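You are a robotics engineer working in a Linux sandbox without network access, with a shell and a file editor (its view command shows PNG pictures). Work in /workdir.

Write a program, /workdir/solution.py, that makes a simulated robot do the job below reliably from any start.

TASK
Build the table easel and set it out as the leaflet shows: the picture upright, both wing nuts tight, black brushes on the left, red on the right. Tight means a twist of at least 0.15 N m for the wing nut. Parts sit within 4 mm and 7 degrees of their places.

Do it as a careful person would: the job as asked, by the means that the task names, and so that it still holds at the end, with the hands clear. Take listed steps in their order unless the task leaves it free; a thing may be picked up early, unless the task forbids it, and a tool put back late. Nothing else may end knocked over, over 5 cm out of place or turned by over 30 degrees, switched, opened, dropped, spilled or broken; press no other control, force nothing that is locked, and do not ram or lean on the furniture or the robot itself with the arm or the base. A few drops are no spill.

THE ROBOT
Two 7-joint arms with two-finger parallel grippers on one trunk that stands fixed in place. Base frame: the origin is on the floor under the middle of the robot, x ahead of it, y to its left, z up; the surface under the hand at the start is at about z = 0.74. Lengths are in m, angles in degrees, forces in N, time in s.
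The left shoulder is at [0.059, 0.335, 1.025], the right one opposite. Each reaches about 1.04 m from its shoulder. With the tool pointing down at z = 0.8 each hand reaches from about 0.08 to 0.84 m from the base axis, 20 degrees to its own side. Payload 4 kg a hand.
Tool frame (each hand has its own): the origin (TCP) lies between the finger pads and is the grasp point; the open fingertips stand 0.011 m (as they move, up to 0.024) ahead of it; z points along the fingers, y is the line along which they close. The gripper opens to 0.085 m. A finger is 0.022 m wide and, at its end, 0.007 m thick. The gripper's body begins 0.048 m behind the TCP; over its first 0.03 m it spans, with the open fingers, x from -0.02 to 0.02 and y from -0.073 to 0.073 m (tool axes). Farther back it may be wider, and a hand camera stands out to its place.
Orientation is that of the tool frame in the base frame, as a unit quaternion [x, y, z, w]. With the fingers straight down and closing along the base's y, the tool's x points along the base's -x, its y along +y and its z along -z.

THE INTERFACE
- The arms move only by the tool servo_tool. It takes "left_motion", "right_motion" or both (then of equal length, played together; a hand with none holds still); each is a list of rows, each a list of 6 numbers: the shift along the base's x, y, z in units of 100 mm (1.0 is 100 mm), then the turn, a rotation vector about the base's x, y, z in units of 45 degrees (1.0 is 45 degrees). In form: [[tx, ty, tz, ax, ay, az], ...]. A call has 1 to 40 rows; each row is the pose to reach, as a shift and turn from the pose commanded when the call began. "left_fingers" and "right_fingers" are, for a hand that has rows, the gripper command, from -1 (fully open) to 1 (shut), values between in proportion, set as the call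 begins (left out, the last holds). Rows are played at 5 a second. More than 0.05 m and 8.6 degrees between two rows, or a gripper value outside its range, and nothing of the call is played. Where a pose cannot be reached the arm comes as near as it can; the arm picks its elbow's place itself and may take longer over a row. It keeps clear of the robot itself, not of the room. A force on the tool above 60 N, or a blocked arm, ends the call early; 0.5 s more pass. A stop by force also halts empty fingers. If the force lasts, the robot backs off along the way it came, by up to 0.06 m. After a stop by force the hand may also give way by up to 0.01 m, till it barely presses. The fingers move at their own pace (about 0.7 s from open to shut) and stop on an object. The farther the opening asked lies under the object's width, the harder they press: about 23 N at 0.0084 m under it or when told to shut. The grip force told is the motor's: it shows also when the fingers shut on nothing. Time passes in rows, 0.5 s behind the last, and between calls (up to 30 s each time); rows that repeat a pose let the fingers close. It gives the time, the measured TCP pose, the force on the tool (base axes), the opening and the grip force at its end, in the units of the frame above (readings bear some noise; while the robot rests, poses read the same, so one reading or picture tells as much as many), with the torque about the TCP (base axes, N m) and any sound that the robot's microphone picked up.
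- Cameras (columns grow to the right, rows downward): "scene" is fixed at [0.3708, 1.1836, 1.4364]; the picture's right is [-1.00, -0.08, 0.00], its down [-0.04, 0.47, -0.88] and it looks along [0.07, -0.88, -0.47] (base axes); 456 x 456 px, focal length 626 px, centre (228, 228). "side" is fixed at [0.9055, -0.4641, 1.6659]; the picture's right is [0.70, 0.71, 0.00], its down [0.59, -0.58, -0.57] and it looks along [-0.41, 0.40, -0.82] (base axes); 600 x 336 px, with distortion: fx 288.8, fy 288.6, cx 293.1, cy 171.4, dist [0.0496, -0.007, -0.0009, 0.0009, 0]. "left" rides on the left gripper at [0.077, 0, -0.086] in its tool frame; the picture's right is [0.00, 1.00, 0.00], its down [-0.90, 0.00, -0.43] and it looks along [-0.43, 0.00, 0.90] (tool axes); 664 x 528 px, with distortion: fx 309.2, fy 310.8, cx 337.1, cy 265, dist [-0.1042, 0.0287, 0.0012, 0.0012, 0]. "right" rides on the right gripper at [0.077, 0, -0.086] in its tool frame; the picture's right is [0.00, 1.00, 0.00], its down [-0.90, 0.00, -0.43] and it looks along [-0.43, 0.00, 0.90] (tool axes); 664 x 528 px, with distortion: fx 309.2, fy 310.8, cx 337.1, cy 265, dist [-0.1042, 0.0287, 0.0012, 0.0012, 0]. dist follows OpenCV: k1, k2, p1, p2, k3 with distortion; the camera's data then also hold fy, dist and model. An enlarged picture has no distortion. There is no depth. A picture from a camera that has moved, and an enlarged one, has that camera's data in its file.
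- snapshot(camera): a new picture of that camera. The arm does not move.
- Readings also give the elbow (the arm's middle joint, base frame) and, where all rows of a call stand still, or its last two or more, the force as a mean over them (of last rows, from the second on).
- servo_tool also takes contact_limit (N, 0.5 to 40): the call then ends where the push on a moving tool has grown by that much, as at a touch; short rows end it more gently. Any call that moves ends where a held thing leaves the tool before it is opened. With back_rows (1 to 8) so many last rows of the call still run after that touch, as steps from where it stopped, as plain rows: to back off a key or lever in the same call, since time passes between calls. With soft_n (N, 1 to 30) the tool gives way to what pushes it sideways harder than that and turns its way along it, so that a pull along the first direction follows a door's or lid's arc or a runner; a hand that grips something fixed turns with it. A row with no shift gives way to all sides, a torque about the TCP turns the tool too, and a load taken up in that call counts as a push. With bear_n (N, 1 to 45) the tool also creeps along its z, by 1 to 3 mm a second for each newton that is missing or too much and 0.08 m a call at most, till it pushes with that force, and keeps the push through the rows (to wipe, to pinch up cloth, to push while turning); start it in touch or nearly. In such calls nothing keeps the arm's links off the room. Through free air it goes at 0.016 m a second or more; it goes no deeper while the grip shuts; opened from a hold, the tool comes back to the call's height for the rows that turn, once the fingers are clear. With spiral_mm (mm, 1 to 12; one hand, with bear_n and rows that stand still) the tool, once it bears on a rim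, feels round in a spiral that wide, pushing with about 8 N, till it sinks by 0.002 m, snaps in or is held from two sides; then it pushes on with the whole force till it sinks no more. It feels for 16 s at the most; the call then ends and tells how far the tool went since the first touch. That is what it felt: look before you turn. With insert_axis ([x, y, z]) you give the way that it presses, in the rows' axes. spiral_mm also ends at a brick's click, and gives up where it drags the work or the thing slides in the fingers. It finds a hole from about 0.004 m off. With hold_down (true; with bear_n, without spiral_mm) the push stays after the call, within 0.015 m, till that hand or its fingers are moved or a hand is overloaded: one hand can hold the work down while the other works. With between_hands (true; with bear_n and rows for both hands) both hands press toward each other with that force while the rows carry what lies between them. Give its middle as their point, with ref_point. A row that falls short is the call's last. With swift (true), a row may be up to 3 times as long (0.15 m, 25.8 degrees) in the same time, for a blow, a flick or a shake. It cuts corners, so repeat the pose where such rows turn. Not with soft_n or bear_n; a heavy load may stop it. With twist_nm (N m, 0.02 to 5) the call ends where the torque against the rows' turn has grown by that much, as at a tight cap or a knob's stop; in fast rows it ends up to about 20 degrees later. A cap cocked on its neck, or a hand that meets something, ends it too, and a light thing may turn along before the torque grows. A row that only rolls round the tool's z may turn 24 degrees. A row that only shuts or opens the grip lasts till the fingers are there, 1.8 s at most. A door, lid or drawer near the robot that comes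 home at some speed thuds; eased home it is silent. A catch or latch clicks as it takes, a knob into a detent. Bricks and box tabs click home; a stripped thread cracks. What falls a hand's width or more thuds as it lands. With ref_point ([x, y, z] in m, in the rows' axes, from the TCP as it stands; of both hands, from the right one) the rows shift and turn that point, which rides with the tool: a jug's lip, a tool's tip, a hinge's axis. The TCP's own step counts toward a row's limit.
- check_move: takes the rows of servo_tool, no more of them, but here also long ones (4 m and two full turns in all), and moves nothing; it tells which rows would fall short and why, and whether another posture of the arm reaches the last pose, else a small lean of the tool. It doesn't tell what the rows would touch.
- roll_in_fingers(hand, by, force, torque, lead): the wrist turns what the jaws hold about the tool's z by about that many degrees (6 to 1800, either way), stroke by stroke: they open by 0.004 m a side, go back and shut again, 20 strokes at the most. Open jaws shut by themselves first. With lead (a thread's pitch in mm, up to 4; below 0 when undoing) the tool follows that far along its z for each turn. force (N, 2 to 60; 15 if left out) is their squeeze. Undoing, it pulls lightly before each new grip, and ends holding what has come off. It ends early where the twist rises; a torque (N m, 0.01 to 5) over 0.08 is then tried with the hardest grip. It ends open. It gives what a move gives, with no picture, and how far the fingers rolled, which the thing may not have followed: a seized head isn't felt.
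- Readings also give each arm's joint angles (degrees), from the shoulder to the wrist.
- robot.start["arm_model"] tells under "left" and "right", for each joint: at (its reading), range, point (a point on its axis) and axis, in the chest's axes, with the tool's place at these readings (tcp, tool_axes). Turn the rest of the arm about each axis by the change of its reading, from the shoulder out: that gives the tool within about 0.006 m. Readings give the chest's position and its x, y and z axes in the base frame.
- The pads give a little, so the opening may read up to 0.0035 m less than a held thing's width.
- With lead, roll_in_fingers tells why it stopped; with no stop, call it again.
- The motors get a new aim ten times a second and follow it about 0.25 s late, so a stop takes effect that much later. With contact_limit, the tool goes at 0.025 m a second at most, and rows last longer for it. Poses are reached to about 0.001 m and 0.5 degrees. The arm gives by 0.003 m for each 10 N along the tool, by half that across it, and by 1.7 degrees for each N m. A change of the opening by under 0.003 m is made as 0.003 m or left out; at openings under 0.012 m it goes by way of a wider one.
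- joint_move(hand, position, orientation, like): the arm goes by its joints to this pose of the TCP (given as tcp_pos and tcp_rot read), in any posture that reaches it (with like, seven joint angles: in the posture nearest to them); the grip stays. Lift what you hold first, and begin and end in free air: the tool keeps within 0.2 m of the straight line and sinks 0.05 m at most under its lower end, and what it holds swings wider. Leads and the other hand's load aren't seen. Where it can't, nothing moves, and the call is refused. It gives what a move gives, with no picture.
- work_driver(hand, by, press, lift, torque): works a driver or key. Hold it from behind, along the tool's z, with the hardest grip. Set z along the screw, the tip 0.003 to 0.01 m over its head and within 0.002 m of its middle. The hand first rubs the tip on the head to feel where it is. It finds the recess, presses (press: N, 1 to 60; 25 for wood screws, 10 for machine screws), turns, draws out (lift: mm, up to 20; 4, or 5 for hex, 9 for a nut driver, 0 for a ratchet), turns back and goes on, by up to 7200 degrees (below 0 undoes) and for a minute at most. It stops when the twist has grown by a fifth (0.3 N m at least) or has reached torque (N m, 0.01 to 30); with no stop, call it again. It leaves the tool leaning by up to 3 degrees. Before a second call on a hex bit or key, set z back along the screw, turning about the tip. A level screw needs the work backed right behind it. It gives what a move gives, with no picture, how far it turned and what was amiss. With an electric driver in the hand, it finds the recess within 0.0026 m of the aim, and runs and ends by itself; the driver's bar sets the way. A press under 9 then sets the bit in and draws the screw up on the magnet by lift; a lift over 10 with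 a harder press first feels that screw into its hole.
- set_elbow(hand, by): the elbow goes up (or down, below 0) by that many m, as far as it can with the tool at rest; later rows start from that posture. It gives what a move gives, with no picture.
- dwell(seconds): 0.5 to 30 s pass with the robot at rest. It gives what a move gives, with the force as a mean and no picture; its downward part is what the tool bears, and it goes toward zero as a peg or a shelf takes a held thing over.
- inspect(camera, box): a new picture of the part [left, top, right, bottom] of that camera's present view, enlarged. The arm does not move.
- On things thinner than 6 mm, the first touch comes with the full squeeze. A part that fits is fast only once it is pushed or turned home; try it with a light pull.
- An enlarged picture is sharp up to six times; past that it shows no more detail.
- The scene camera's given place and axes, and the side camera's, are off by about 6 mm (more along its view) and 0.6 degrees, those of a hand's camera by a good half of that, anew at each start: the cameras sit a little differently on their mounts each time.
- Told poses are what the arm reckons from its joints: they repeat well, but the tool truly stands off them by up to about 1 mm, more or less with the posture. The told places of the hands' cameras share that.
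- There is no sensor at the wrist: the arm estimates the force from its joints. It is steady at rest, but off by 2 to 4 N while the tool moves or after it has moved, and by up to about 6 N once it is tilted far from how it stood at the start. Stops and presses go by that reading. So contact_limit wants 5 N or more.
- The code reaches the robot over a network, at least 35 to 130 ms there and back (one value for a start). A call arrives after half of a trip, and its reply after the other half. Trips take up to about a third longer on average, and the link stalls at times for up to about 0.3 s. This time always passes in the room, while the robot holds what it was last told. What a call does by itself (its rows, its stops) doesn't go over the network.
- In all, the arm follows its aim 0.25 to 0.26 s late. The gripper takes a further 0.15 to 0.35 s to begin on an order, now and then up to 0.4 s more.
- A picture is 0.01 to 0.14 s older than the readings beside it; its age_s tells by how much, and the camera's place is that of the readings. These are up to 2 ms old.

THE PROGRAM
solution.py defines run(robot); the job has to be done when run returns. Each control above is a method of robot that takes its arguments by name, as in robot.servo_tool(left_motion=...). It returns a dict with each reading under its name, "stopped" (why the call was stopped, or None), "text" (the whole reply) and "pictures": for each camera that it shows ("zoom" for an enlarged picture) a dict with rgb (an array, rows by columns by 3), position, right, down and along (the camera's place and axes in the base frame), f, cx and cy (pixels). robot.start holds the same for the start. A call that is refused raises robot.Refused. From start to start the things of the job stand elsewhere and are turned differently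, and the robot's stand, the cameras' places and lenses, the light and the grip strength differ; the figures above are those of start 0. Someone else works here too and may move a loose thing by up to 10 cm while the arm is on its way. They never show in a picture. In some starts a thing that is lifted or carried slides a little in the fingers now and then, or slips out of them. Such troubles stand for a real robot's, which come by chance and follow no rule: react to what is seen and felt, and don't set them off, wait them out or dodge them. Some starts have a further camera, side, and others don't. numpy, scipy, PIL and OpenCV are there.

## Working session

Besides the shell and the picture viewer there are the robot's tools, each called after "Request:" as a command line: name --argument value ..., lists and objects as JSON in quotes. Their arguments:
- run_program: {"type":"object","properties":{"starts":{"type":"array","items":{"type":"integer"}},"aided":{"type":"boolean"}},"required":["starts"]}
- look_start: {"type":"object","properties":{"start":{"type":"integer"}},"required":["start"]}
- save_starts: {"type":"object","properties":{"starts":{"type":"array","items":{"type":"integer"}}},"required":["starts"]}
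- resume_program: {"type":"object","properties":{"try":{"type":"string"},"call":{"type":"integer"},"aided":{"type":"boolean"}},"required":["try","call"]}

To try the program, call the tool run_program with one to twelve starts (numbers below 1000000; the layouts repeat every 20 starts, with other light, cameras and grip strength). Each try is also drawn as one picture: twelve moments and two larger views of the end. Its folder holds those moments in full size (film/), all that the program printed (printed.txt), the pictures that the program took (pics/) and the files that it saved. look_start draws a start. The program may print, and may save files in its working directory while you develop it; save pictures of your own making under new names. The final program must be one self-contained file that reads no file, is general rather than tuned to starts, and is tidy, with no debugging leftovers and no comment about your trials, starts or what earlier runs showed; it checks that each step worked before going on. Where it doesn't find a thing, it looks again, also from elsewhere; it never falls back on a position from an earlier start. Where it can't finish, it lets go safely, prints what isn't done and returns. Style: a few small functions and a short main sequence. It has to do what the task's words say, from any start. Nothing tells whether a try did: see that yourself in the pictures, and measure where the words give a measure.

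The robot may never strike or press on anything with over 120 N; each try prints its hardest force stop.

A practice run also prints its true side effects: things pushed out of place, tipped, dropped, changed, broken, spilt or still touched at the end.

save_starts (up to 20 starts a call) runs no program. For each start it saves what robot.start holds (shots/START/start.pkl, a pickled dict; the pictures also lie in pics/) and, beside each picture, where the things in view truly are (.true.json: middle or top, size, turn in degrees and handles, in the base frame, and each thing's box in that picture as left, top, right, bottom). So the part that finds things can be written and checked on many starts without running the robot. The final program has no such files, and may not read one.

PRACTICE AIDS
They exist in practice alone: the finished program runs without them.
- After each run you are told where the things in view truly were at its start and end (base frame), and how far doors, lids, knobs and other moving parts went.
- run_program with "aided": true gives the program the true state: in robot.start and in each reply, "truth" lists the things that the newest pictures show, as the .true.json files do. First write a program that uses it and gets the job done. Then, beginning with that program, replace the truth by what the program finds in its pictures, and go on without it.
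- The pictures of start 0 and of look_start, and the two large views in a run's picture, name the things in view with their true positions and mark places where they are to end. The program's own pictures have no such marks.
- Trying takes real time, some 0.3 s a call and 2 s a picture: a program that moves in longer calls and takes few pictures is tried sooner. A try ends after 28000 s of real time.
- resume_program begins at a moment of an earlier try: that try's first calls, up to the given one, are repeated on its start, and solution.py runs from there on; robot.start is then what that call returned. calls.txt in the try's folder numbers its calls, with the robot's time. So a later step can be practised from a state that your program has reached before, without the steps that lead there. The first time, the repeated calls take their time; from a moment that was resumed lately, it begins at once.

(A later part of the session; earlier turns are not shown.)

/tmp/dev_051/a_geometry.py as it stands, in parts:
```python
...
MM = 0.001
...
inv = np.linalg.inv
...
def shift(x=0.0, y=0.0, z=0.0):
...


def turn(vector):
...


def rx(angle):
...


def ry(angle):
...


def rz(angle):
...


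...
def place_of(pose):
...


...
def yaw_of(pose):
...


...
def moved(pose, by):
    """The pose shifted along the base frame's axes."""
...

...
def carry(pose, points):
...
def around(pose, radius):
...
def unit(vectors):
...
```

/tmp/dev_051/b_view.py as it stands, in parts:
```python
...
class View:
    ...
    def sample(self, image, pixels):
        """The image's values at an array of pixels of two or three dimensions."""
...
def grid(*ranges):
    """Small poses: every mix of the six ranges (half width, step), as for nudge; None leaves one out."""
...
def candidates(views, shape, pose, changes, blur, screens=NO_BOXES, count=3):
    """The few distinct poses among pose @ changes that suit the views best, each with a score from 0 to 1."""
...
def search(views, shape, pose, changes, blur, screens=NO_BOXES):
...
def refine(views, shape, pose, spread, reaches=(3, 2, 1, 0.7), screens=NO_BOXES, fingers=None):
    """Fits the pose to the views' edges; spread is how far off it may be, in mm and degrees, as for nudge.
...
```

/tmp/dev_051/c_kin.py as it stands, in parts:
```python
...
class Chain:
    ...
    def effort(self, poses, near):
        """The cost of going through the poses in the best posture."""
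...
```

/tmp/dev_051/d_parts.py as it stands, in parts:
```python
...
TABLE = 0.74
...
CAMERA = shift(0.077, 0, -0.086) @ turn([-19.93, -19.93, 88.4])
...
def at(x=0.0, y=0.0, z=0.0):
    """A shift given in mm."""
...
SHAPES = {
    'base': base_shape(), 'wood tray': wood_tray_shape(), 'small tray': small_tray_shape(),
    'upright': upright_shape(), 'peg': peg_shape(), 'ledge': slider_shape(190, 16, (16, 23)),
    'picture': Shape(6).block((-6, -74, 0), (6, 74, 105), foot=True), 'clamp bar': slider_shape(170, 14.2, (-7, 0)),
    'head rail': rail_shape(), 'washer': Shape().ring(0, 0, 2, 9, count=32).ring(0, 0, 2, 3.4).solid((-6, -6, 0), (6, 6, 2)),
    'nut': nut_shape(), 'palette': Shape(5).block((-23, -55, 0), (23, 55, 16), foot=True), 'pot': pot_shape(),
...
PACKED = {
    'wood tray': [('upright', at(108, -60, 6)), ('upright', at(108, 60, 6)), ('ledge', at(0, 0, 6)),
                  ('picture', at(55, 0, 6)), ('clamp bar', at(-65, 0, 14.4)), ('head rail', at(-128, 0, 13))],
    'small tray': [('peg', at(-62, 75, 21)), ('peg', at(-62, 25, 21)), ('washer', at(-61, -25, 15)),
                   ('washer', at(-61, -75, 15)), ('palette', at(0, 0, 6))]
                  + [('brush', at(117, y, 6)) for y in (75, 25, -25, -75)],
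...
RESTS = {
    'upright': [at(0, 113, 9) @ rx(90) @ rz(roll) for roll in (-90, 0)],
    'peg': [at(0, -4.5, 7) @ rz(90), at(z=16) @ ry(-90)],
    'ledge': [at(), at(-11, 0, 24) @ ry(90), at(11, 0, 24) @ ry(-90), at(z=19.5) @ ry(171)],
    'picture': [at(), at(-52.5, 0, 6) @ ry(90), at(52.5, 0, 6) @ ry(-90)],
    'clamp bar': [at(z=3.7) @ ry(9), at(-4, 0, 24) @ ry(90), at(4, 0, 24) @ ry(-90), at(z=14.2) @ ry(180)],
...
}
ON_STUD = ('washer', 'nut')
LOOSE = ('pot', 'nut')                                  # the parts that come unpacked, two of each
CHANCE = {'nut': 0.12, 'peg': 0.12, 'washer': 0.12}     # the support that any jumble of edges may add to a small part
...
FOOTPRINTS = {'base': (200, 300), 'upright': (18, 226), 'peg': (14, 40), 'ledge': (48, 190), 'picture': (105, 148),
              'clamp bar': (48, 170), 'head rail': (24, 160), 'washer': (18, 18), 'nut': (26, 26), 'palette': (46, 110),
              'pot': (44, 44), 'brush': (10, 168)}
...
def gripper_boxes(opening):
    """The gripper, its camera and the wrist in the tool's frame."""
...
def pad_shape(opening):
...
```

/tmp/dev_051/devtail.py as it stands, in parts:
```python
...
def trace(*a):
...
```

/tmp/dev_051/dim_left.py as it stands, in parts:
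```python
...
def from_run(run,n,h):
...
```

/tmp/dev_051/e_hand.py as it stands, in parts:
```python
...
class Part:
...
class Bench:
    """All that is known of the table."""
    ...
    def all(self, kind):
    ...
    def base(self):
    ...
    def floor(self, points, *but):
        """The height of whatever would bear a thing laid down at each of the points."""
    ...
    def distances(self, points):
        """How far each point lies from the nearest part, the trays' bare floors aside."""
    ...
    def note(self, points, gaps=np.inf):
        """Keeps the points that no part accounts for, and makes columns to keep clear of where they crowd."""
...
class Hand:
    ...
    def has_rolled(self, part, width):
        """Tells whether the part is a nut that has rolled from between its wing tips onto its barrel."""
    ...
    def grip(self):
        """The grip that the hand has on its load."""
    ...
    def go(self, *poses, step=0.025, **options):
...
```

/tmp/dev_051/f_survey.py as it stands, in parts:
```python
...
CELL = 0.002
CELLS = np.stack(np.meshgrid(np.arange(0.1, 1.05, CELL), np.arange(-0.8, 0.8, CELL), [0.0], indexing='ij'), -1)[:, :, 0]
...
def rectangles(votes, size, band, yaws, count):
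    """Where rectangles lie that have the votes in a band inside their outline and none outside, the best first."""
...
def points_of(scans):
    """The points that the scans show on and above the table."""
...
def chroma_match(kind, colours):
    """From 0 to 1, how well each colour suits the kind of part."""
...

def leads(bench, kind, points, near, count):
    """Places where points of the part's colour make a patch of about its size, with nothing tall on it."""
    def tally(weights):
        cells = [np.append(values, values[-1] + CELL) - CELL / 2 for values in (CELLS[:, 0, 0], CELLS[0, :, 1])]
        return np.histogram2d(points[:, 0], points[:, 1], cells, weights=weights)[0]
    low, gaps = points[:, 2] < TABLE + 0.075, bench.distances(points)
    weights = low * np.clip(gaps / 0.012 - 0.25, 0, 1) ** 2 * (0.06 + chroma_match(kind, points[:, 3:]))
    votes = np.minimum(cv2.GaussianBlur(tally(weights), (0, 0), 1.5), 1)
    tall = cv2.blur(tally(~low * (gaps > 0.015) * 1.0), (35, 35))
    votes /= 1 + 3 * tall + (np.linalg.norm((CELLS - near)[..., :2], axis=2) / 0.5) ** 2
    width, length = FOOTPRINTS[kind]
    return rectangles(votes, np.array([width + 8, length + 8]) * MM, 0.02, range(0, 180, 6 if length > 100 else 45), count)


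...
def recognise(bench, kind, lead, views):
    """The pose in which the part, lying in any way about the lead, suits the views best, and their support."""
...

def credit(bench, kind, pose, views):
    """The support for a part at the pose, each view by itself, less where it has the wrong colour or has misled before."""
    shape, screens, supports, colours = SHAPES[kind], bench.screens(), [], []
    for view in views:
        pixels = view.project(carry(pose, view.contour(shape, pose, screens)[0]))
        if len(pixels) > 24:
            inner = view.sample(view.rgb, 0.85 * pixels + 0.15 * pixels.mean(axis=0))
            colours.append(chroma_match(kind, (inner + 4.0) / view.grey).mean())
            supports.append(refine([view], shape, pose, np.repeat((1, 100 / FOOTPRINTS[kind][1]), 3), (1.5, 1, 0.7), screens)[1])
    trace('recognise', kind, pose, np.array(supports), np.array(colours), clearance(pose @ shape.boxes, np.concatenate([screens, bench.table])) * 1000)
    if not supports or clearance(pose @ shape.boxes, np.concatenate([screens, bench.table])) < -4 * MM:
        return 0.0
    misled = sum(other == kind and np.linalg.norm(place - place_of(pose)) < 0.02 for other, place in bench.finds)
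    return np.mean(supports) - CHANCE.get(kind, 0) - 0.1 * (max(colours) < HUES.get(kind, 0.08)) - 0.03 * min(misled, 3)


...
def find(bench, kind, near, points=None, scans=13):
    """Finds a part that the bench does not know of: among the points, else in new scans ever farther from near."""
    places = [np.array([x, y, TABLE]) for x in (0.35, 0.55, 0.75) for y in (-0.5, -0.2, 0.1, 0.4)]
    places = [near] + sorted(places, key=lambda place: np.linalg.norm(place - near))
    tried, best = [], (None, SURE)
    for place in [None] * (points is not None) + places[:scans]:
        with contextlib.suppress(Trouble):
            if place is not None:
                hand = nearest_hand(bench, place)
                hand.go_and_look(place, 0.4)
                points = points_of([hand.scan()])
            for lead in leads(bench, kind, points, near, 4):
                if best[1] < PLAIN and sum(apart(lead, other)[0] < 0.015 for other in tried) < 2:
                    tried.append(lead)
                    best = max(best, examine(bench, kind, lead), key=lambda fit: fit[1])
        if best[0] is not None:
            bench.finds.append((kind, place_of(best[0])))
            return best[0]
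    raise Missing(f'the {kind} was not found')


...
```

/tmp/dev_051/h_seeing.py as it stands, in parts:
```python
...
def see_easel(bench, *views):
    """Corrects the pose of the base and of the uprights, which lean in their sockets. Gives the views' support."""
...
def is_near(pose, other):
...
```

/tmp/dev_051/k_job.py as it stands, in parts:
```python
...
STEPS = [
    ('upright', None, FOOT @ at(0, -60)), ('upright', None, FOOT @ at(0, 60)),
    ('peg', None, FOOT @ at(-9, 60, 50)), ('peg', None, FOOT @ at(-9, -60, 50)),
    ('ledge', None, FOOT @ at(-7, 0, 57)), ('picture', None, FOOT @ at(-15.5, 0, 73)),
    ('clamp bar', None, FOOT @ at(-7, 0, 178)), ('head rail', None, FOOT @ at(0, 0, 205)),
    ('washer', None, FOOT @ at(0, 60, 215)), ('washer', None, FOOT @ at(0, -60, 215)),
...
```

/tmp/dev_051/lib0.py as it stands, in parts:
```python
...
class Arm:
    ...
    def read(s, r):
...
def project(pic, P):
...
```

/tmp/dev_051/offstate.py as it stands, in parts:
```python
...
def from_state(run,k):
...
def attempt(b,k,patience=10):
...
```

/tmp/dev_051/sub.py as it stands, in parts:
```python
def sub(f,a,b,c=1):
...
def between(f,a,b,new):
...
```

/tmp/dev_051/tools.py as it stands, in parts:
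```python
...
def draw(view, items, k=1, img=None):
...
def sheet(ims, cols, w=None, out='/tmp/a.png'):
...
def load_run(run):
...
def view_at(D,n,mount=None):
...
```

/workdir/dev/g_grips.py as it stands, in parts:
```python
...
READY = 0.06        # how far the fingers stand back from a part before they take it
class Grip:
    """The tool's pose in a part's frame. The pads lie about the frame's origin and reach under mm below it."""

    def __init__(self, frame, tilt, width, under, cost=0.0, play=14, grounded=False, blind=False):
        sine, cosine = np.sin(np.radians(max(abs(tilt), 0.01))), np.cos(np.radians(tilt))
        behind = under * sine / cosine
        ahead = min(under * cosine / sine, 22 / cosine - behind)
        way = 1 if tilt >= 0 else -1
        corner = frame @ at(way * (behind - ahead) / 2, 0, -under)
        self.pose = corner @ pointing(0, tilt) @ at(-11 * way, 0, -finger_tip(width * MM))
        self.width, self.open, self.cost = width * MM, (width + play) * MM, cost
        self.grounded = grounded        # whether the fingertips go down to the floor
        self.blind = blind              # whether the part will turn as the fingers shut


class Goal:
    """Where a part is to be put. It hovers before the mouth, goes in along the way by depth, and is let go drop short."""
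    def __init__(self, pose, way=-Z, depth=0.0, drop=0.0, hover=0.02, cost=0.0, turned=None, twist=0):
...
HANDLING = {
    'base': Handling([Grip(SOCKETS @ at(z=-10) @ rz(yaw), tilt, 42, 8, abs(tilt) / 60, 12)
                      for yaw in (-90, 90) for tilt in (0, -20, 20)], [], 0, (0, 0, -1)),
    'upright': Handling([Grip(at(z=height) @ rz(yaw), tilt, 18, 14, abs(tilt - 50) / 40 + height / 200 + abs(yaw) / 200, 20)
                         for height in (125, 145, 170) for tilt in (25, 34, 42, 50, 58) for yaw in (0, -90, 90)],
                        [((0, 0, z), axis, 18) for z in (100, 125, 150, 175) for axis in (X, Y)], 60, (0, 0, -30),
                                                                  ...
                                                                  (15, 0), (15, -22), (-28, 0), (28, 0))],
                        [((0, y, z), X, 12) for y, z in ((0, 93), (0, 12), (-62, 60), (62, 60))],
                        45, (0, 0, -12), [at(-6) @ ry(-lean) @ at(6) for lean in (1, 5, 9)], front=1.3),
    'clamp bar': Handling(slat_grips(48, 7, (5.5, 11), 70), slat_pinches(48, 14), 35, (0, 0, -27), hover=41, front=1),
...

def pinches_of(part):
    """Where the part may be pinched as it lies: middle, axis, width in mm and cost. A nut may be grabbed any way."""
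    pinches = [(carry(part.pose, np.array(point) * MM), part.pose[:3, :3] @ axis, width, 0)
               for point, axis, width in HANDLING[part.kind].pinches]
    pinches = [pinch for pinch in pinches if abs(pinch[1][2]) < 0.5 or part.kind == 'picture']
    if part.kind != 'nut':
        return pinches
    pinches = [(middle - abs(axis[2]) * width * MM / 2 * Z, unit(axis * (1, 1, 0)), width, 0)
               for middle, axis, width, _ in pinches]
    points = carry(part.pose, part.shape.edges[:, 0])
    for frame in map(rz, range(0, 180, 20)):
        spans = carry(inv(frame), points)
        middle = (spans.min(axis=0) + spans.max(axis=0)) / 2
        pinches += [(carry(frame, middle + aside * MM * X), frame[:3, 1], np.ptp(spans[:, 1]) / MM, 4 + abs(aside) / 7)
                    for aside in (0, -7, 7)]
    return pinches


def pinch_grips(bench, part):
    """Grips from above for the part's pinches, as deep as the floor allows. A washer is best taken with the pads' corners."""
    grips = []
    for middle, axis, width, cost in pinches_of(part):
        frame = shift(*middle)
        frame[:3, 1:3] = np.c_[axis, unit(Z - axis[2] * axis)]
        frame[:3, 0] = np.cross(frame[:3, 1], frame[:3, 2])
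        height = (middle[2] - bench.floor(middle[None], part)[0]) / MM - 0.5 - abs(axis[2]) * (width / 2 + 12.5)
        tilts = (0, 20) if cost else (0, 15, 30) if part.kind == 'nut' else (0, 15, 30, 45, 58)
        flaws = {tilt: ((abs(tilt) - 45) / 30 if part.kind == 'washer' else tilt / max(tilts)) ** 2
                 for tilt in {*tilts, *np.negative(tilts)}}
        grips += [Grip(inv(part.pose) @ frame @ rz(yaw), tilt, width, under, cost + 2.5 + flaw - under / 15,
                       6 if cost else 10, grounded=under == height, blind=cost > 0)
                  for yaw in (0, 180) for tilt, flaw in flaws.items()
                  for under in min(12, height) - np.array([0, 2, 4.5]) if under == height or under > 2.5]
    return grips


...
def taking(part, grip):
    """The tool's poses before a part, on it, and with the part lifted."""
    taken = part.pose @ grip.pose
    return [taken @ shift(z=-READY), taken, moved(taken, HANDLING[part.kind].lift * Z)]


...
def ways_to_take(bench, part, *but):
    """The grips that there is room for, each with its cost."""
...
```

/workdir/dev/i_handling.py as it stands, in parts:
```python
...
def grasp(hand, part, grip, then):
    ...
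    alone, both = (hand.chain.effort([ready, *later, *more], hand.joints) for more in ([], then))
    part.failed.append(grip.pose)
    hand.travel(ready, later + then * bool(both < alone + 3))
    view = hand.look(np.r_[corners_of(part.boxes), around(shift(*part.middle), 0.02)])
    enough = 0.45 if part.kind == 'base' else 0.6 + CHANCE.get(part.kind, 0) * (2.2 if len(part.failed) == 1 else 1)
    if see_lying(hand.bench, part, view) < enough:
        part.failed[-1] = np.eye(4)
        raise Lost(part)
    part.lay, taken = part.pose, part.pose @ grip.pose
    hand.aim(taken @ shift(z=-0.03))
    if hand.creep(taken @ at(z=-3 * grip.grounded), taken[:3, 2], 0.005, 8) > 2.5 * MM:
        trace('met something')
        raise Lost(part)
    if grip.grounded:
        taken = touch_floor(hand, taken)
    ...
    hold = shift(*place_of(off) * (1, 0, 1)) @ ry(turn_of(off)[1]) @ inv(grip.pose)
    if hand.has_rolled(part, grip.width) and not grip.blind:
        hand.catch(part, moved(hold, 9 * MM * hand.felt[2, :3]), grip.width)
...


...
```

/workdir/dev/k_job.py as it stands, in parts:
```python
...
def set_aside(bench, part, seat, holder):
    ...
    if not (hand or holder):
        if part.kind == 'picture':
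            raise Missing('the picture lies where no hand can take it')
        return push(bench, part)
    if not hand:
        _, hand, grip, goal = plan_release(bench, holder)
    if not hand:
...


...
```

```bash
cd /workdir; ls runs/051_start169/pics/*.png | sed 's/.*\///' | sort -n | head -36 | tr '\n' ' '; cat > /tmp/t169.py <<'E'
exec(open('/workdir/dev/tools.py').read())
RUN='051_start169'
names=[f.split('/')[-1][:-4] for f in sorted(glob.glob('/workdir/runs/%s/pics/*.png'%RUN),key=lambda f:int(f.split('/')[-1].split('_')[0]))]
E
python3 dev/pics.py 051_start169 6 250 1 75 1
```

```text
000_left.png 000_right.png 000_scene.png 000_side.png 009_right.png 012_right.png 014_right.png 016_right.png 019_right.png 021_right.png 025_left.png 027_left.png 029_left.png 032_left.png 034_left.png 036_left.png 039_left.png 041_left.png 044_left.png 046_left.png 060_right.png 063_right.png 075_right.png 078_right.png 082_zoom.png 085_zoom.png 089_zoom.png 097_zoom.png 101_zoom.png 104_zoom.png 108_zoom.png 110_zoom.png 114_right.png 125_right.png 135_zoom.png 140_left.png 19
```

View /tmp/a.png

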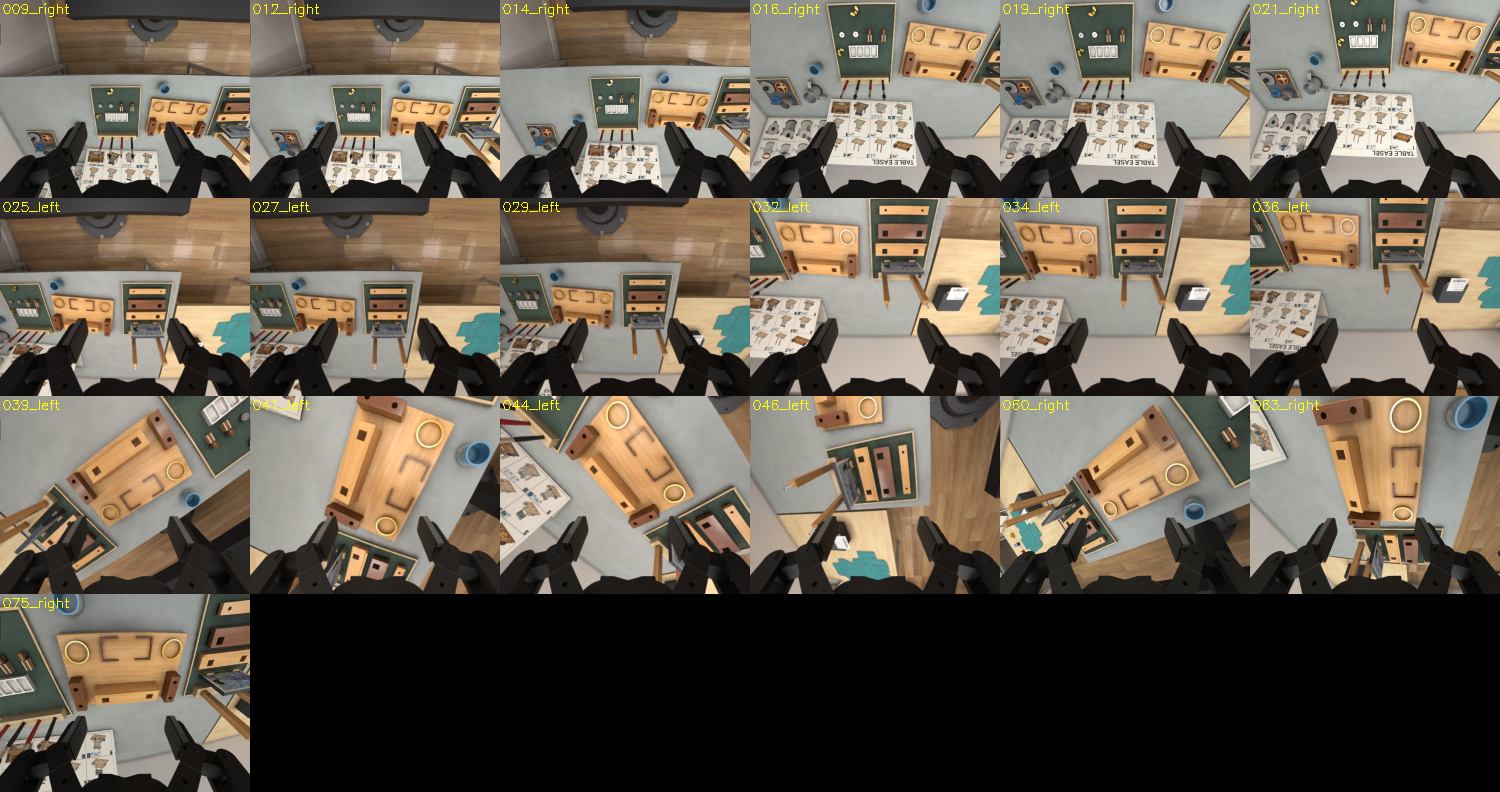

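```bash
cd /workdir; cat >> /tmp/t169.py <<'E'
import types
def calib(ns):
    mount=np.zeros(6); views=[from_run(RUN,n,mount) for n in ns]; places=[]
    for v in views: v.screens=(v.told@inv(CAMERA))@gripper_boxes(0.085)[:11]
    P=shift(.604,.015,TABLE)@rz(-5)
    for v in views:
        pose,_=search([v],SHAPES['base'],P,grid((22,2),(22,2),(8,8),None,None,(3,1.5)),2)
        places.append(place_of(refine([v],SHAPES['base'],pose,(4,4,8,.3,.3,2),(4,3,2,1))[0]))
    terms=np.concatenate([np.c_[np.eye(3)[:,:2],-v.pose[:3,:3]] for v in views])
    s=np.linalg.lstsq(terms,np.concatenate(places-TABLE*Z),rcond=None)[0]; mount[:3]+=s[2:]/MM
    P,sup=refine(views,SHAPES['base'],shift(*s[:2],TABLE)@rz(yaw_of(pose)),(3,3,.3,.02,.02,2),(3,2,1.5,1,.7),fingers=pad_shape(.0853))
    print(mount,fmt(P),sup); return mount
ML=calib(['039_left','041_left','044_left']); MR=calib(['060_right','063_right','075_right'])
def V(n,m=None):
    v=from_run(RUN,n,ML if m is None else m); v.screens=(v.told@inv(CAMERA))@gripper_boxes(0.085)[:11]; return v
start=pickle.load(open(glob.glob('/workdir/shots/*/start.pkl')[0],'rb'))
b=Bench(types.SimpleNamespace(start=start))
b.parts=[Part('base',shift(.583,.009,TABLE)@rz(-2))]
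for kind,P in (('wood tray',shift(.598,.329,TABLE)@rz(1)),('small tray',shift(.591,-.29,TABLE))):
    b.parts+=[Part(kind,P)]+[Part(n,P@pl) for n,pl in PACKED[kind]]
for p,c in zip(b.all('brush'),('black','red','black','red')): p.colour=c
for kind,colour,seat in STEPS[:5]:
    p=[p for p in b.all(kind) if p.seat is None][0]; p.pose=b.base.pose@seat; p.seat=seat; p.fast=True
b.parts+=[Part('pot',shift(.438,-.079,TABLE)),Part('pot',shift(.654,-.495,TABLE))]
pic=b.all('picture')[0]; b.parts.remove(pic)
scan=[V(n) for n in ('438_left','440_left','442_left')]
print(see_easel(b,*scan))
pts=points_of([scan]); near=np.array([.642,.21,TABLE])
if __name__=='__main__':
    L=leads(b,'picture',pts,near,4)
    g=b.distances(pts); q=pts[(g>.008)&(np.linalg.norm(pts[:,:2]-near[:2],axis=1)<.12)]; print(len(q),np.percentile(q[:,:3],[5,25,50,75,95],axis=0)*1000)
    for yaw in (0,3):
        print(fmt(recognise(b,'picture',shift(.642,.223,TABLE)@rz(yaw),scan[::2])[0]))
E
python3 /tmp/t169.py 2>&1 | cut -c1-200
```

```text
[-0.2  -1.86 -0.61 -0.3  -0.25  0.08] <603.1 14.9 740.1|0.0 0.0 -5.5> 0.7828175026680897
[ 0.51 -4.05 -1.94  0.14  0.28 -0.3 ] <604.3 16.8 739.9|0.0 -0.0 -4.8> 0.8078715691351631
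[0 0s]   group base 6 inf <-0.9 -0.2 0.1|-0.1 0.6 -0.1> 0.597
[0 0s]   group base 6 inf <-0.2 -0.1 -0.1|0.0 0.1 -0.1> 0.609
[0 0s]   upright <-0.1 -0.1 -0.0|-0.1 0.0 -0.2> 0.77
[0 0s]   upright <-0.1 -0.1 0.0|0.0 0.1 0.0> 0.803
0.6091485507246377
[0 0s]   rectangle <432.0 286.0 740.0|0.0 0.0 0.0> 0.162
[0 0s]   rectangle <338.0 288.0 740.0|0.0 0.0 0.0> 0.162
[0 0s]   rectangle <338.0 120.0 740.0|0.0 0.0 0.0> 0.131
[0 0s]   rectangle <430.0 120.0 740.0|0.0 0.0 0.0> 0.127
1022 [[591.54 150.18 750.95]
 [628.64 208.63 764.69]
 [634.12 249.45 865.45]
 [636.41 267.09 873.89]
 [638.28 282.09 877.41]]
[0 0s] recognise picture <638.0 202.9 790.0|-10.7 -3.8 7.2> [0.38 0.36] [1. 1.] 6.88
[0 0s] recognise picture <638.0 202.9 790.0|-10.7 -3.8 7.2> [0.38 0.36] [1. 1.] 6.88
[0 0s] recognise picture <638.0 202.9 790.0|-10.7 -3.8 7.2> [0.38 0.36] [1. 1.] 6.88
[0 0s] recognise picture <638.0 200.5 786.3|-10.7 -3.8 7.9> [0.38 0.37] [1. 1.] 2.86
<638.0 200.5 786.3|-10.7 -3.8 7.9>
[0 0s] recognise picture <637.0 200.8 780.9|-7.9 -1.2 7.3> [0.39 0.38] [1. 1.] -4.9
[0 0s] recognise picture <637.0 200.8 780.9|-7.9 -1.2 7.3> [0.39 0.38] [1. 1.] -4.9
[0 0s] recognise picture <637.0 200.8 780.9|-7.9 -1.2 7.3> [0.39 0.38] [1. 1.] -4.9
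[0 0s] recognise picture <636.6 200.3 781.3|-8.4 -0.9 7.3> [0.4  0.35] [1. 1.] -4.16
<637.0 200.8 780.9|-7.9 -1.2 7.3>
```

```bash
cd /workdir; python3 - <<'E'
import glob,re,collections
C=collections.defaultdict(list); n=0
for f in sorted(glob.glob('runs/0*/log.txt')):
    L=open(f).read().split('\n')
    if not L[0].startswith('[') or int(L[0][1:].split()[0])>60: continue
    n+=1; done=any('ALL DONE' in l for l in L)
    for i,l in enumerate(L):
        if 'left the tool' in l:
            t=next((m for m in L[i:i+6] if 'TROUBLE' in m),'')
            m=re.search(r'TROUBLE (.+?) the (.+?) (is|has)',t)
            if m and m.group(3)=='is':
                j=i+next((k for k,x in enumerate(L[i:]) if 'checkpoint done' in x or 'STOPPED' in x or 'EXC' in x),0)
                C[m.group(2)].append(f.split('/')[1].replace('_start',':')+('+' if 'checkpoint done' in L[j] else '-'))
print(n)
for k,v in C.items(): print(k,len(v),' '.join(v))
E
```

```text
109
held thing left the tool; the commanded pose 2 021:9- 021:9-
ledge 3 023:5+ 029:20+ 035:76-
nut 18 029:20- 030:34- 030:41+ 032:42- 032:55- 035:72+ 035:78+ 035:78+ 035:79+ 036:82+ 036:89+ 036:97+ 037:80+ 038:127+ 038:130- 043:142+ 043:144+ 043:146+
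head rail 2 035:62+ 036:89+
clamp bar 2 035:66- 038:108+
brush 2 035:72+ 035:72+
pot 6 035:73+ 035:73+ 036:90+ 038:108+ 043:148+ 043:149+
upright 2 035:76+ 035:76+
peg 1 037:117+
picture 2 038:121- 043:142+
washer 1 038:138+
palette 1 038:139+
```

```bash
cd /workdir; grep -n -A12 "left the tool" runs/038_start121/log.txt | cut -c1-170 | head -24; grep -n "STOPPED" runs/038_start121/log.txt; python3 - <<'E'
import cv2,glob,re
L=open('runs/038_start121/log.txt').read().split('\n'); n=[int(l[1:].split()[0]) for l in L if 'left the tool' in l][0]
exec(open('/workdir/dev/tools.py').read())
D=load_run('038_start121'); ns=[l['n'] for l in D['looks'] if l['n']>n][:6]; print(ns)
sheet([view_at(D,k).rgb[:,:,::-1] for k in ns],3,500)
E
```

```text
261:[362 631s]   * servo_tool stopped in row 5 (left hand): the held thing left the tool; the commanded pose is now the measured one
262-[363 633s] TROUBLE picture the picture is not where it was
263-[363 633s] === checkpoint trouble
264-[366 638s]   group picture 1 inf <1.4 0.1 -0.2|-0.0 0.1 0.1> 0.611
265-[374 644s]   rectangle <586.0 358.0 740.0|0.0 0.0 6.0> 0.777
266-[374 644s]   rectangle <526.0 574.0 740.0|0.0 0.0 90.0> 0.316
267-[374 644s]   rectangle <794.0 372.0 740.0|0.0 0.0 12.0> 0.314
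268-[374 644s]   rectangle <584.0 422.0 740.0|0.0 0.0 0.0> 0.299
269-[379 657s] recognise picture <533.7 350.8 781.9|-3.6 90.5 2.8> [0.97 0.98] [1. 1.] 1.93
270-[379 657s] recognise picture <533.8 350.8 781.7|-3.6 90.4 2.8> [0.97 0.98] [1. 1.] 1.82
271-[379 657s] recognise picture <533.7 350.8 781.9|-3.6 90.5 2.8> [0.97 0.98] [1. 1.] 1.93
272-[379 657s] recognise picture <533.8 350.8 781.7|-3.6 90.4 2.8> [0.97 0.98] [1. 1.] 1.82
273-[379 657s] plan picture inf 0
514:[574 1146s] STOPPED the picture is not where it was
[366, 369, 370, 372, 374, 377]
```

View /tmp/a.png

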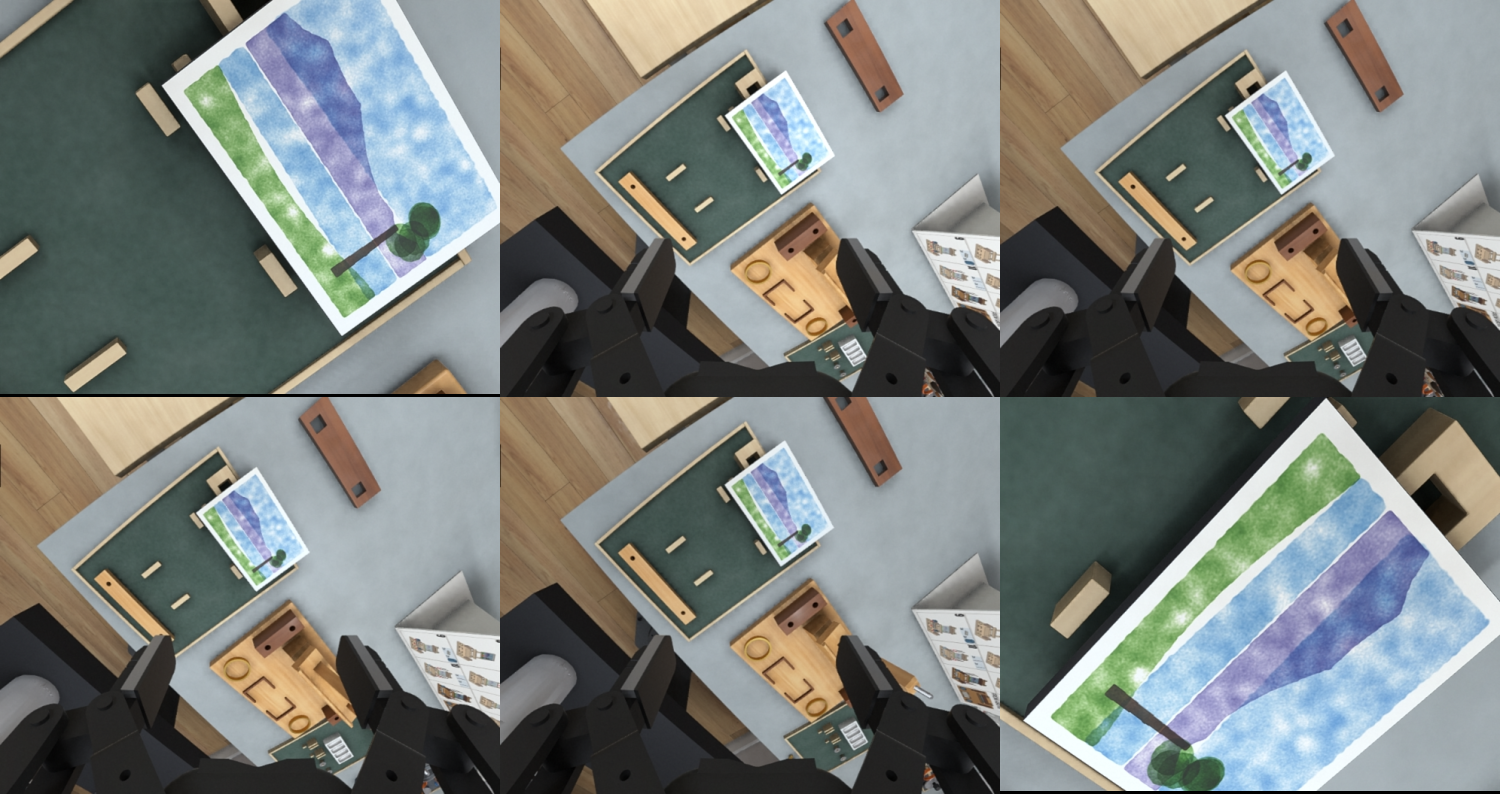

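```bash
cd /workdir; cat dev/sub.py; grep -n "def around" -A4 dev/a_geometry.py; python3 - <<'E'
exec(open('dev/sub.py').read())
sub('d_parts.py',"""ON_STUD = ('washer', 'nut')
""","""PROPPED = {'picture': [at(z=52.5 * np.cos(lean) + 6) @ ry(np.degrees(lean)) @ at(z=-52.5) for lean in (0.4, -0.4, 0.8, -0.8, 1.2, -1.2)]}
ON_STUD = ('washer', 'nut')
""") if False else None
sub('d_parts.py',"""ON_STUD = ('washer', 'nut')
""","""# And the ways in which it may lean on something.
PROPPED = {'picture': [at(z=height) @ ry(side * lean) @ at(z=-52.5)
                       for lean, height in ((22, 51), (45, 41), (68, 25)) for side in (1, -1)]}
ON_STUD = ('washer', 'nut')
""")
between('f_survey.py','def leads(','def credit(','''def leads(bench, kind, points, near, count, standing=False):
    """Places where points of the part's colour make a patch of about its size, with nothing tall on it."""
    def tally(weights):
        cells = [np.append(values, values[-1] + CELL) - CELL / 2 for values in (CELLS[:, 0, 0], CELLS[0, :, 1])]
        return np.histogram2d(points[:, 0], points[:, 1], cells, weights=weights)[0]
    width, length = FOOTPRINTS[kind]
    width, bottom, top = (12, 0.06, 0.18) if standing else (width, -0.02, 0.075)
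    low, gaps = points[:, 2] < TABLE + top, bench.distances(points)
    weights = low * (points[:, 2] > TABLE + bottom) * np.clip(gaps / 0.012 - 0.25, 0, 1) ** 2
    votes = np.minimum(cv2.GaussianBlur(tally(weights * (0.06 + chroma_match(kind, points[:, 3:]))), (0, 0), 1.5), 1)
    tall = cv2.blur(tally(~low * (gaps > 0.015) * 1.0), (35, 35))
    votes /= 1 + 3 * tall + (np.linalg.norm((CELLS - near)[..., :2], axis=2) / 0.5) ** 2
    return rectangles(votes, np.array([width + 8, length + 8]) * MM, 0.02, range(0, 180, 6 if length > 100 else 45), count)


def bedded(bench, frame, length):
    """The frame raised and sloped so that a thing of that length along its y lies on whatever is there."""
    steps = np.linspace(-0.5, 0.5, 30) * length * MM
    heights = bench.floor(carry(frame, np.outer(steps, Y))) - frame[2, 3]
    slopes = (heights[15:, None] - heights[:15]) / (steps[15:, None] - steps[:15])
    middles = heights[:15] - slopes * steps[:15]
    return frame @ shift(z=middles.max()) @ rx(np.degrees(np.arctan(slopes.flat[middles.argmax()])))


def beds(bench, lead, width, length):
    """The lead, bedded in each of the distinct ways in which a long thing may lie about there."""
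    found = []
    for step in (at(), at(0, -15), at(0, 15), at(0, -30), at(0, 30), at(-width / 3), at(width / 3)):
        frame = bedded(bench, lead @ step, length) @ inv(step)
        found += [frame] * all(not is_near(frame, other) for other in found)
    return found


def greening(view, pose):
    """How well a picture at the pose suits the view: its face is greener at the foot than at the top, its back is plain."""
    sight = unit(carry(inv(pose @ at(z=52)), place_of(view.pose)))
    strips = np.array([[(6 * np.sign(sight[0]), y, z) for y in range(-55, 56, 10)] for z in (17, 85)]) * MM
    colours = view.sample(view.tone, view.project(carry(pose, strips)))
    foot, top = np.median(colours[..., 1] - colours[..., 2], axis=1)
    trace('  greening', sight[0], foot - top)
    return abs(sight[0]) * (foot - top if sight[0] < 0 else 0.2 - abs(foot - top))


def right_way_round(pose, views):
    """Of the four poses that give the picture the same outline, the one that its paint shows, or else the least turned."""
    twins = [pose @ at(z=52.5) @ flip @ at(z=-52.5) for flip in (np.eye(4), rx(180), ry(180), rz(180))]
    return max(twins, key=lambda twin: np.mean([greening(view, twin) for view in views]) + 0.01 * np.trace(twin))


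def recognise(bench, kind, lead, views):
    """The pose in which the part, lying in any way about the lead, suits the views best, and their support."""
    shape, screens, length, rests = SHAPES[kind], bench.screens(), FOOTPRINTS[kind][1], RESTS[kind] + PROPPED.get(kind, [])
    if length > 100:
        frames = [bed @ rz(yaw) for bed in beds(bench, lead, *FOOTPRINTS[kind]) for yaw in (0, 180)[kind == 'picture':]]
        changes, blur = grid((14, 2), (34, 2), None, None, None, (8, 2)), 2.0
        rocks = grid((6, 2), None, (8, 2), None, (24, 4))
    else:
        floors = np.unique(np.round(bench.floor(around(lead, 0.012)), 3))
        frames = [moved(lead, (floor - TABLE) * Z) @ rz(yaw) for floor in floors for yaw in range(0, 360, 15)]
        changes, blur = grid((13.5, 1.5), (13.5, 1.5)), 1.3
        rocks = grid((3, 1.5), (3, 1.5), (4, 2), (20, 10), (20, 10))
    guesses = [(*search(views[:1], shape, frame @ rest, inv(rest) @ changes @ rest, blur, screens), index)
               for index, rest in enumerate(rests) for frame in frames]
    guesses = [guess for index in range(len(rests))
               for guess in sorted(guesses, key=lambda guess: -guess[1] * (guess[2] == index))[:min(3, len(frames))]]
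    spread = np.repeat((3, min(10, 400 / length)), 3)
    fits = [(*refine(views, shape, pose, spread, (4, 3, 2, 1.5, 1, 0.7), screens), index) for pose, _, index in guesses]
    fits = sorted(fits, key=lambda fit: 0.01 * fit[2] - fit[1])[:3]
    fits += [(*refine(views, shape, guess, spread, (2, 1, 0.7), screens), index) for pose, _, index in fits
             for guess, _ in candidates(views, shape, pose, inv(rests[index]) @ rocks @ rests[index], 1.2, screens)]
    fits = [(right_way_round(pose, views) if kind == 'picture' else pose, index)
            for pose, _, index in sorted(fits, key=lambda fit: 0.01 * fit[2] - fit[1])[:4]]
    return max(((pose, credit(bench, kind, pose, views) - 0.02 * bool(index)) for pose, index in fits), key=lambda fit: fit[1])


''')
sub('f_survey.py',"""            for lead in leads(bench, kind, points, near, 4):
""","""            standing = leads(bench, kind, points, near, 1, standing=True) if kind == 'picture' else []
            for lead in standing + leads(bench, kind, points, near, 4):
""")
E
grep -n "^def credit" dev/f_survey.py
python3 - <<'E'
s=open('/tmp/t169.py').read()
s=s[:s.index("if __name__")]+'''
if __name__=='__main__':
    L=leads(b,'picture',pts,near,2,True)
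    t=time.time(); print([fmt(f) for f in beds(b,L[0],105,148)]); r=recognise(b,'picture',L[0],scan[::2]); print(fmt(r[0]),r[1],time.time()-t)
    sheet([draw(v,[(SHAPES['picture'],r[0])],2)[100:600,500:1000] for v in scan],3)
'''
open('/tmp/t169.py','w').write(s)
E
python3 /tmp/t169.py 2>&1 | cut -c1-250 | grep -v greening
```

```text
def sub(f,a,b,c=1):
    f='/workdir/dev/'+f; s=open(f).read(); assert a in s,(f,a); open(f,'w').write(s.replace(a,b) if c==0 else s.replace(a,b,c))
def between(f,a,b,new):
    f='/workdir/dev/'+f; s=open(f).read(); i=s.index(a); j=s.index(b,i) if b else len(s); open(f,'w').write(s[:i]+new+s[j:])
104:def around(pose, radius):
105-    return carry(pose, radius * np.r_[np.eye(3), -np.eye(3)])
106-
107-
108-def unit(vectors):
213:def credit(bench, kind, pose, views):
[-0.2  -1.86 -0.61 -0.3  -0.25  0.08] <603.1 14.9 740.1|0.0 0.0 -5.5> 0.7828175026680897
[ 0.51 -4.05 -1.94  0.14  0.28 -0.3 ] <604.3 16.8 739.9|0.0 -0.0 -4.8> 0.8078715691351631
[0 0s]   group base 6 inf <-0.9 -0.2 0.1|-0.1 0.6 -0.1> 0.597
[0 0s]   group base 6 inf <-0.2 -0.1 -0.1|0.0 0.1 -0.1> 0.609
[0 0s]   upright <-0.1 -0.1 -0.0|-0.1 0.0 -0.2> 0.77
[0 0s]   upright <-0.1 -0.1 0.0|0.0 0.1 0.0> 0.803
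0.6091485507246377
[0 0s]   rectangle <636.0 218.0 740.0|0.0 0.0 0.0> 0.406
[0 0s]   rectangle <636.0 282.0 740.0|0.0 0.0 0.0> 0.36
['<636.0 218.0 770.3|-18.2 0.0 0.0>', '<636.0 218.0 750.1|-2.6 0.0 0.0>', '<636.0 215.7 765.4|-22.7 0.0 0.0>']
[0 0s] recognise picture <648.8 214.8 741.4|-2.0 2.1 176.2> [0.6  0.67] [1. 1.] -15.1
[0 0s] recognise picture <646.0 217.1 749.5|-0.0 -0.9 -3.3> [0.54 0.64] [1. 1.] -8.37
[0 0s] recognise picture <645.7 215.4 750.2|-1.4 -0.9 -3.6> [0.49 0.58] [1. 1.] -7.24
[0 0s] recognise picture <652.3 215.6 755.2|-1.9 -5.1 -3.6> [0.49 0.58] [1. 1.] -6.93
<648.8 214.8 741.4|-2.0 2.1 176.2> 0.0 5.915185451507568
```

```bash
cd /workdir; python3 - <<'E'
exec(open('dev/sub.py').read())
sub('f_survey.py',"""    for step in (at(), at(0, -15), at(0, 15), at(0, -30), at(0, 30), at(-width / 3), at(width / 3)):
""","""    for step in [at(x, y) for x in (0, -8, 8) for y in (0, -22, 22)] + [at(-width / 3), at(width / 3)]:
""")
sub('f_survey.py',"""        rocks = grid((6, 2), None, (8, 2), None, (24, 4))
""","""        rocks = np.concatenate([grid((6, 2), None, (8, 2), None, (24, 4)), grid((4, 2), (12, 3), (12, 3), (16, 2))])
""")
E
python3 /tmp/t169.py 2>&1 | cut -c1-450 | tail -n +8 | awk '!/greening/ || c++<8'
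```

```text
[0 0s]   rectangle <636.0 218.0 740.0|0.0 0.0 0.0> 0.406
[0 0s]   rectangle <636.0 282.0 740.0|0.0 0.0 0.0> 0.36
['<636.0 218.0 770.3|-18.2 0.0 0.0>', '<636.0 216.5 766.5|-21.0 0.0 0.0>', '<636.0 218.0 750.0|-2.4 0.0 0.0>', '<636.0 218.0 779.8|-10.9 0.0 0.0>', '<636.0 218.7 753.2|14.0 0.0 0.0>']
[0 0s]   greening 0.231 0.22
[0 0s]   greening 0.231 0.212
[0 0s]   greening 0.232 -0.197
[0 0s]   greening 0.232 -0.196
[0 0s]   greening -0.232 -0.197
[0 0s]   greening -0.232 -0.196
[0 0s]   greening -0.231 0.22
[0 0s]   greening -0.231 0.212
[0 0s] recognise picture <640.7 236.1 758.7|14.4 0.6 0.7> [0.89 0.86] [1. 1.] 0.184
[0 0s] recognise picture <640.6 236.2 759.1|14.5 0.6 0.7> [0.88 0.85] [1. 1.] 0.564
[0 0s] recognise picture <640.6 236.1 759.0|14.4 0.6 0.7> [0.89 0.86] [1. 1.] 0.457
[0 0s] recognise picture <640.5 236.2 759.6|14.5 0.6 0.7> [0.87 0.85] [1. 1.] 1.03
<640.7 236.1 758.7|14.4 0.6 0.7> 0.875 8.97232723236084
```

View /tmp/a.png

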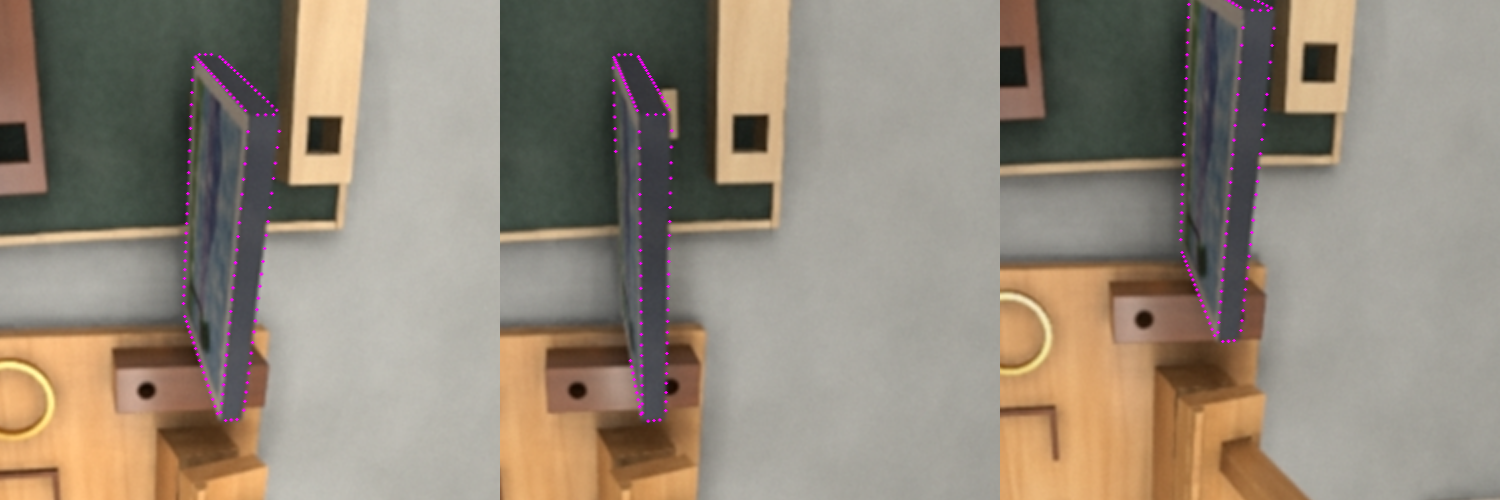

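```bash
cd /workdir; python3 - <<'E'
exec(open('dev/sub.py').read())
sub('g_grips.py',"def __init__(self, frame, tilt, width, under, cost=0.0, play=14, grounded=False, blind=False):","def __init__(self, frame, tilt, width, under, cost=0.0, play=14, grounded=False, blind=False, cock=0):")
sub('g_grips.py',"""        self.blind = blind              # whether the part will turn as the fingers shut
""","""        self.blind = blind              # whether the part will turn as the fingers shut
        self.cock = cock                # by how many degrees they stand off square till the part is lifted
        self.onto = frame @ rx(cock) @ inv(frame) @ self.pose
""")
sub('g_grips.py',"""                        [((0, y, z), X, 12) for y, z in ((0, 93), (0, 12), (-62, 60), (62, 60))],
                        45, (0, 0, -12), [at(-6)""","""                        [], 45, (0, 0, -12), [at(-6)""")
sub('g_grips.py',"""

def pinches_of(part):""","""
# A picture that has fallen is taken by its faces at its top or a side; where it lies low, with the fingers cocked.
EDGES = [at(0, y, 96) for y in (0, -40, 40)] + [at(0, 65 * side, z) @ rx(-90 * side) for side in (-1, 1) for z in (85, 52, 20)]
EDGE_GRIPS = [Grip(edge @ rz(yaw), tilt, 12, 9, 2.5 + (tilt / 45) ** 2 + abs(cock) / 15, 12 + abs(cock) / 3, cock=cock)
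              for edge in EDGES for yaw in (-90, 90) for tilt in (0, -25, 25, -45, 45) for cock in (0, -14, 14, -26, 26, -38, 38)]


def pinches_of(part):""")
sub('g_grips.py',"if abs(pinch[1][2]) < 0.5 or part.kind == 'picture']","if abs(pinch[1][2]) < 0.5]")
sub('g_grips.py',"""    grips = []
    for middle, axis, width, cost in pinches_of(part):""","""    if part.kind == 'picture':
        lying = abs(part.pose[2, 0]) > 0.7
        return [grip for grip in EDGE_GRIPS if (part.pose @ grip.onto)[2, 2] < -0.1 and (lying or not grip.cock)]
    grips = []
    for middle, axis, width, cost in pinches_of(part):""")
sub('g_grips.py',"""    taken = part.pose @ grip.pose
    return [taken @ shift(z=-READY), taken, moved(taken, HANDLING[part.kind].lift * Z)]""","""    taken = part.pose @ grip.onto
    return [taken @ shift(z=-READY), taken, moved(part.pose @ grip.pose, HANDLING[part.kind].lift * Z)]""")
sub('i_handling.py',"part.lay, taken = part.pose, part.pose @ grip.pose","part.lay, taken = part.pose, part.pose @ grip.onto")
sub('i_handling.py',"""    if hand.has_rolled(part, grip.width) and not grip.blind:""","""    if grip.cock:
        hand.go(taking(part, grip)[-1], step=0.003)
    if hand.has_rolled(part, grip.width) and not grip.blind:""")
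E
cat > /tmp/pt.py <<'E'
import sys; A=sys.argv[1:]; sys.argv=['x','lib']
exec(open('/workdir/dev/offstate.py').read())
b=from_state('038_start121',363)
p=b.all('picture')[0]; p.pose=p.lay=at(533.7,350.8,781.9)@turn([-3.6,90.5,2.8]); b.note(b.strays)
t=time.time(); W=ways_to_take(b,p); print(len(W),time.time()-t)
for c,g in sorted(W,key=lambda w:w[0])[:60:4]: print(round(c,1),g.cock,fmt(g.pose),[round(h.chain.effort(taking(p,g),h.joints),1) for h in b.hands.values()])
attempt(b,5)
for l in LOG:
    if l[0] in('plan','TROUBLE'): print(*[fmt(v) for v in l])
E
python3 /tmp/pt.py 2>&1 | tail -30 | cut -c1-220
```

```text
28 0.47022533416748047
5.5 -26 <0.0 0.0 111.3|-127.3 127.3 0.0> [inf, inf]
6.0 -26 <0.0 -32.2 113.7|113.4 -113.4 25.1> [inf, inf]
6.2 38 <0.0 -40.0 111.3|127.3 127.3 -0.0> [inf, inf]
6.4 -38 <0.0 -32.2 113.7|113.4 -113.4 25.1> [inf, inf]
6.6 -38 <0.0 40.0 111.3|-127.3 127.3 0.0> [inf, inf]
6.9 38 <-0.0 7.8 113.7|113.4 113.4 -25.1> [inf, inf]
7.1 38 <0.0 30.6 112.0|-100.8 -100.8 -41.8> [inf, inf]
FAIL the picture lies where no hand can take it cpu 12  ['the picture lies where no hand', 'the picture lies where no hand']
plan picture inf 0
plan picture inf 0
plan picture inf 0
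plan picture inf 0
plan picture inf 0
plan picture inf 0
TROUBLE picture the picture lies where no hand can take it
plan picture inf 0
plan picture inf 0
plan picture inf 0
plan picture inf 0
plan picture inf 0
plan picture inf 0
TROUBLE picture the picture lies where no hand can take it
plan picture inf 0
plan picture inf 0
plan picture inf 0
plan picture inf 0
plan picture inf 0
plan picture inf 0
TROUBLE picture the picture lies where no hand can take it
```

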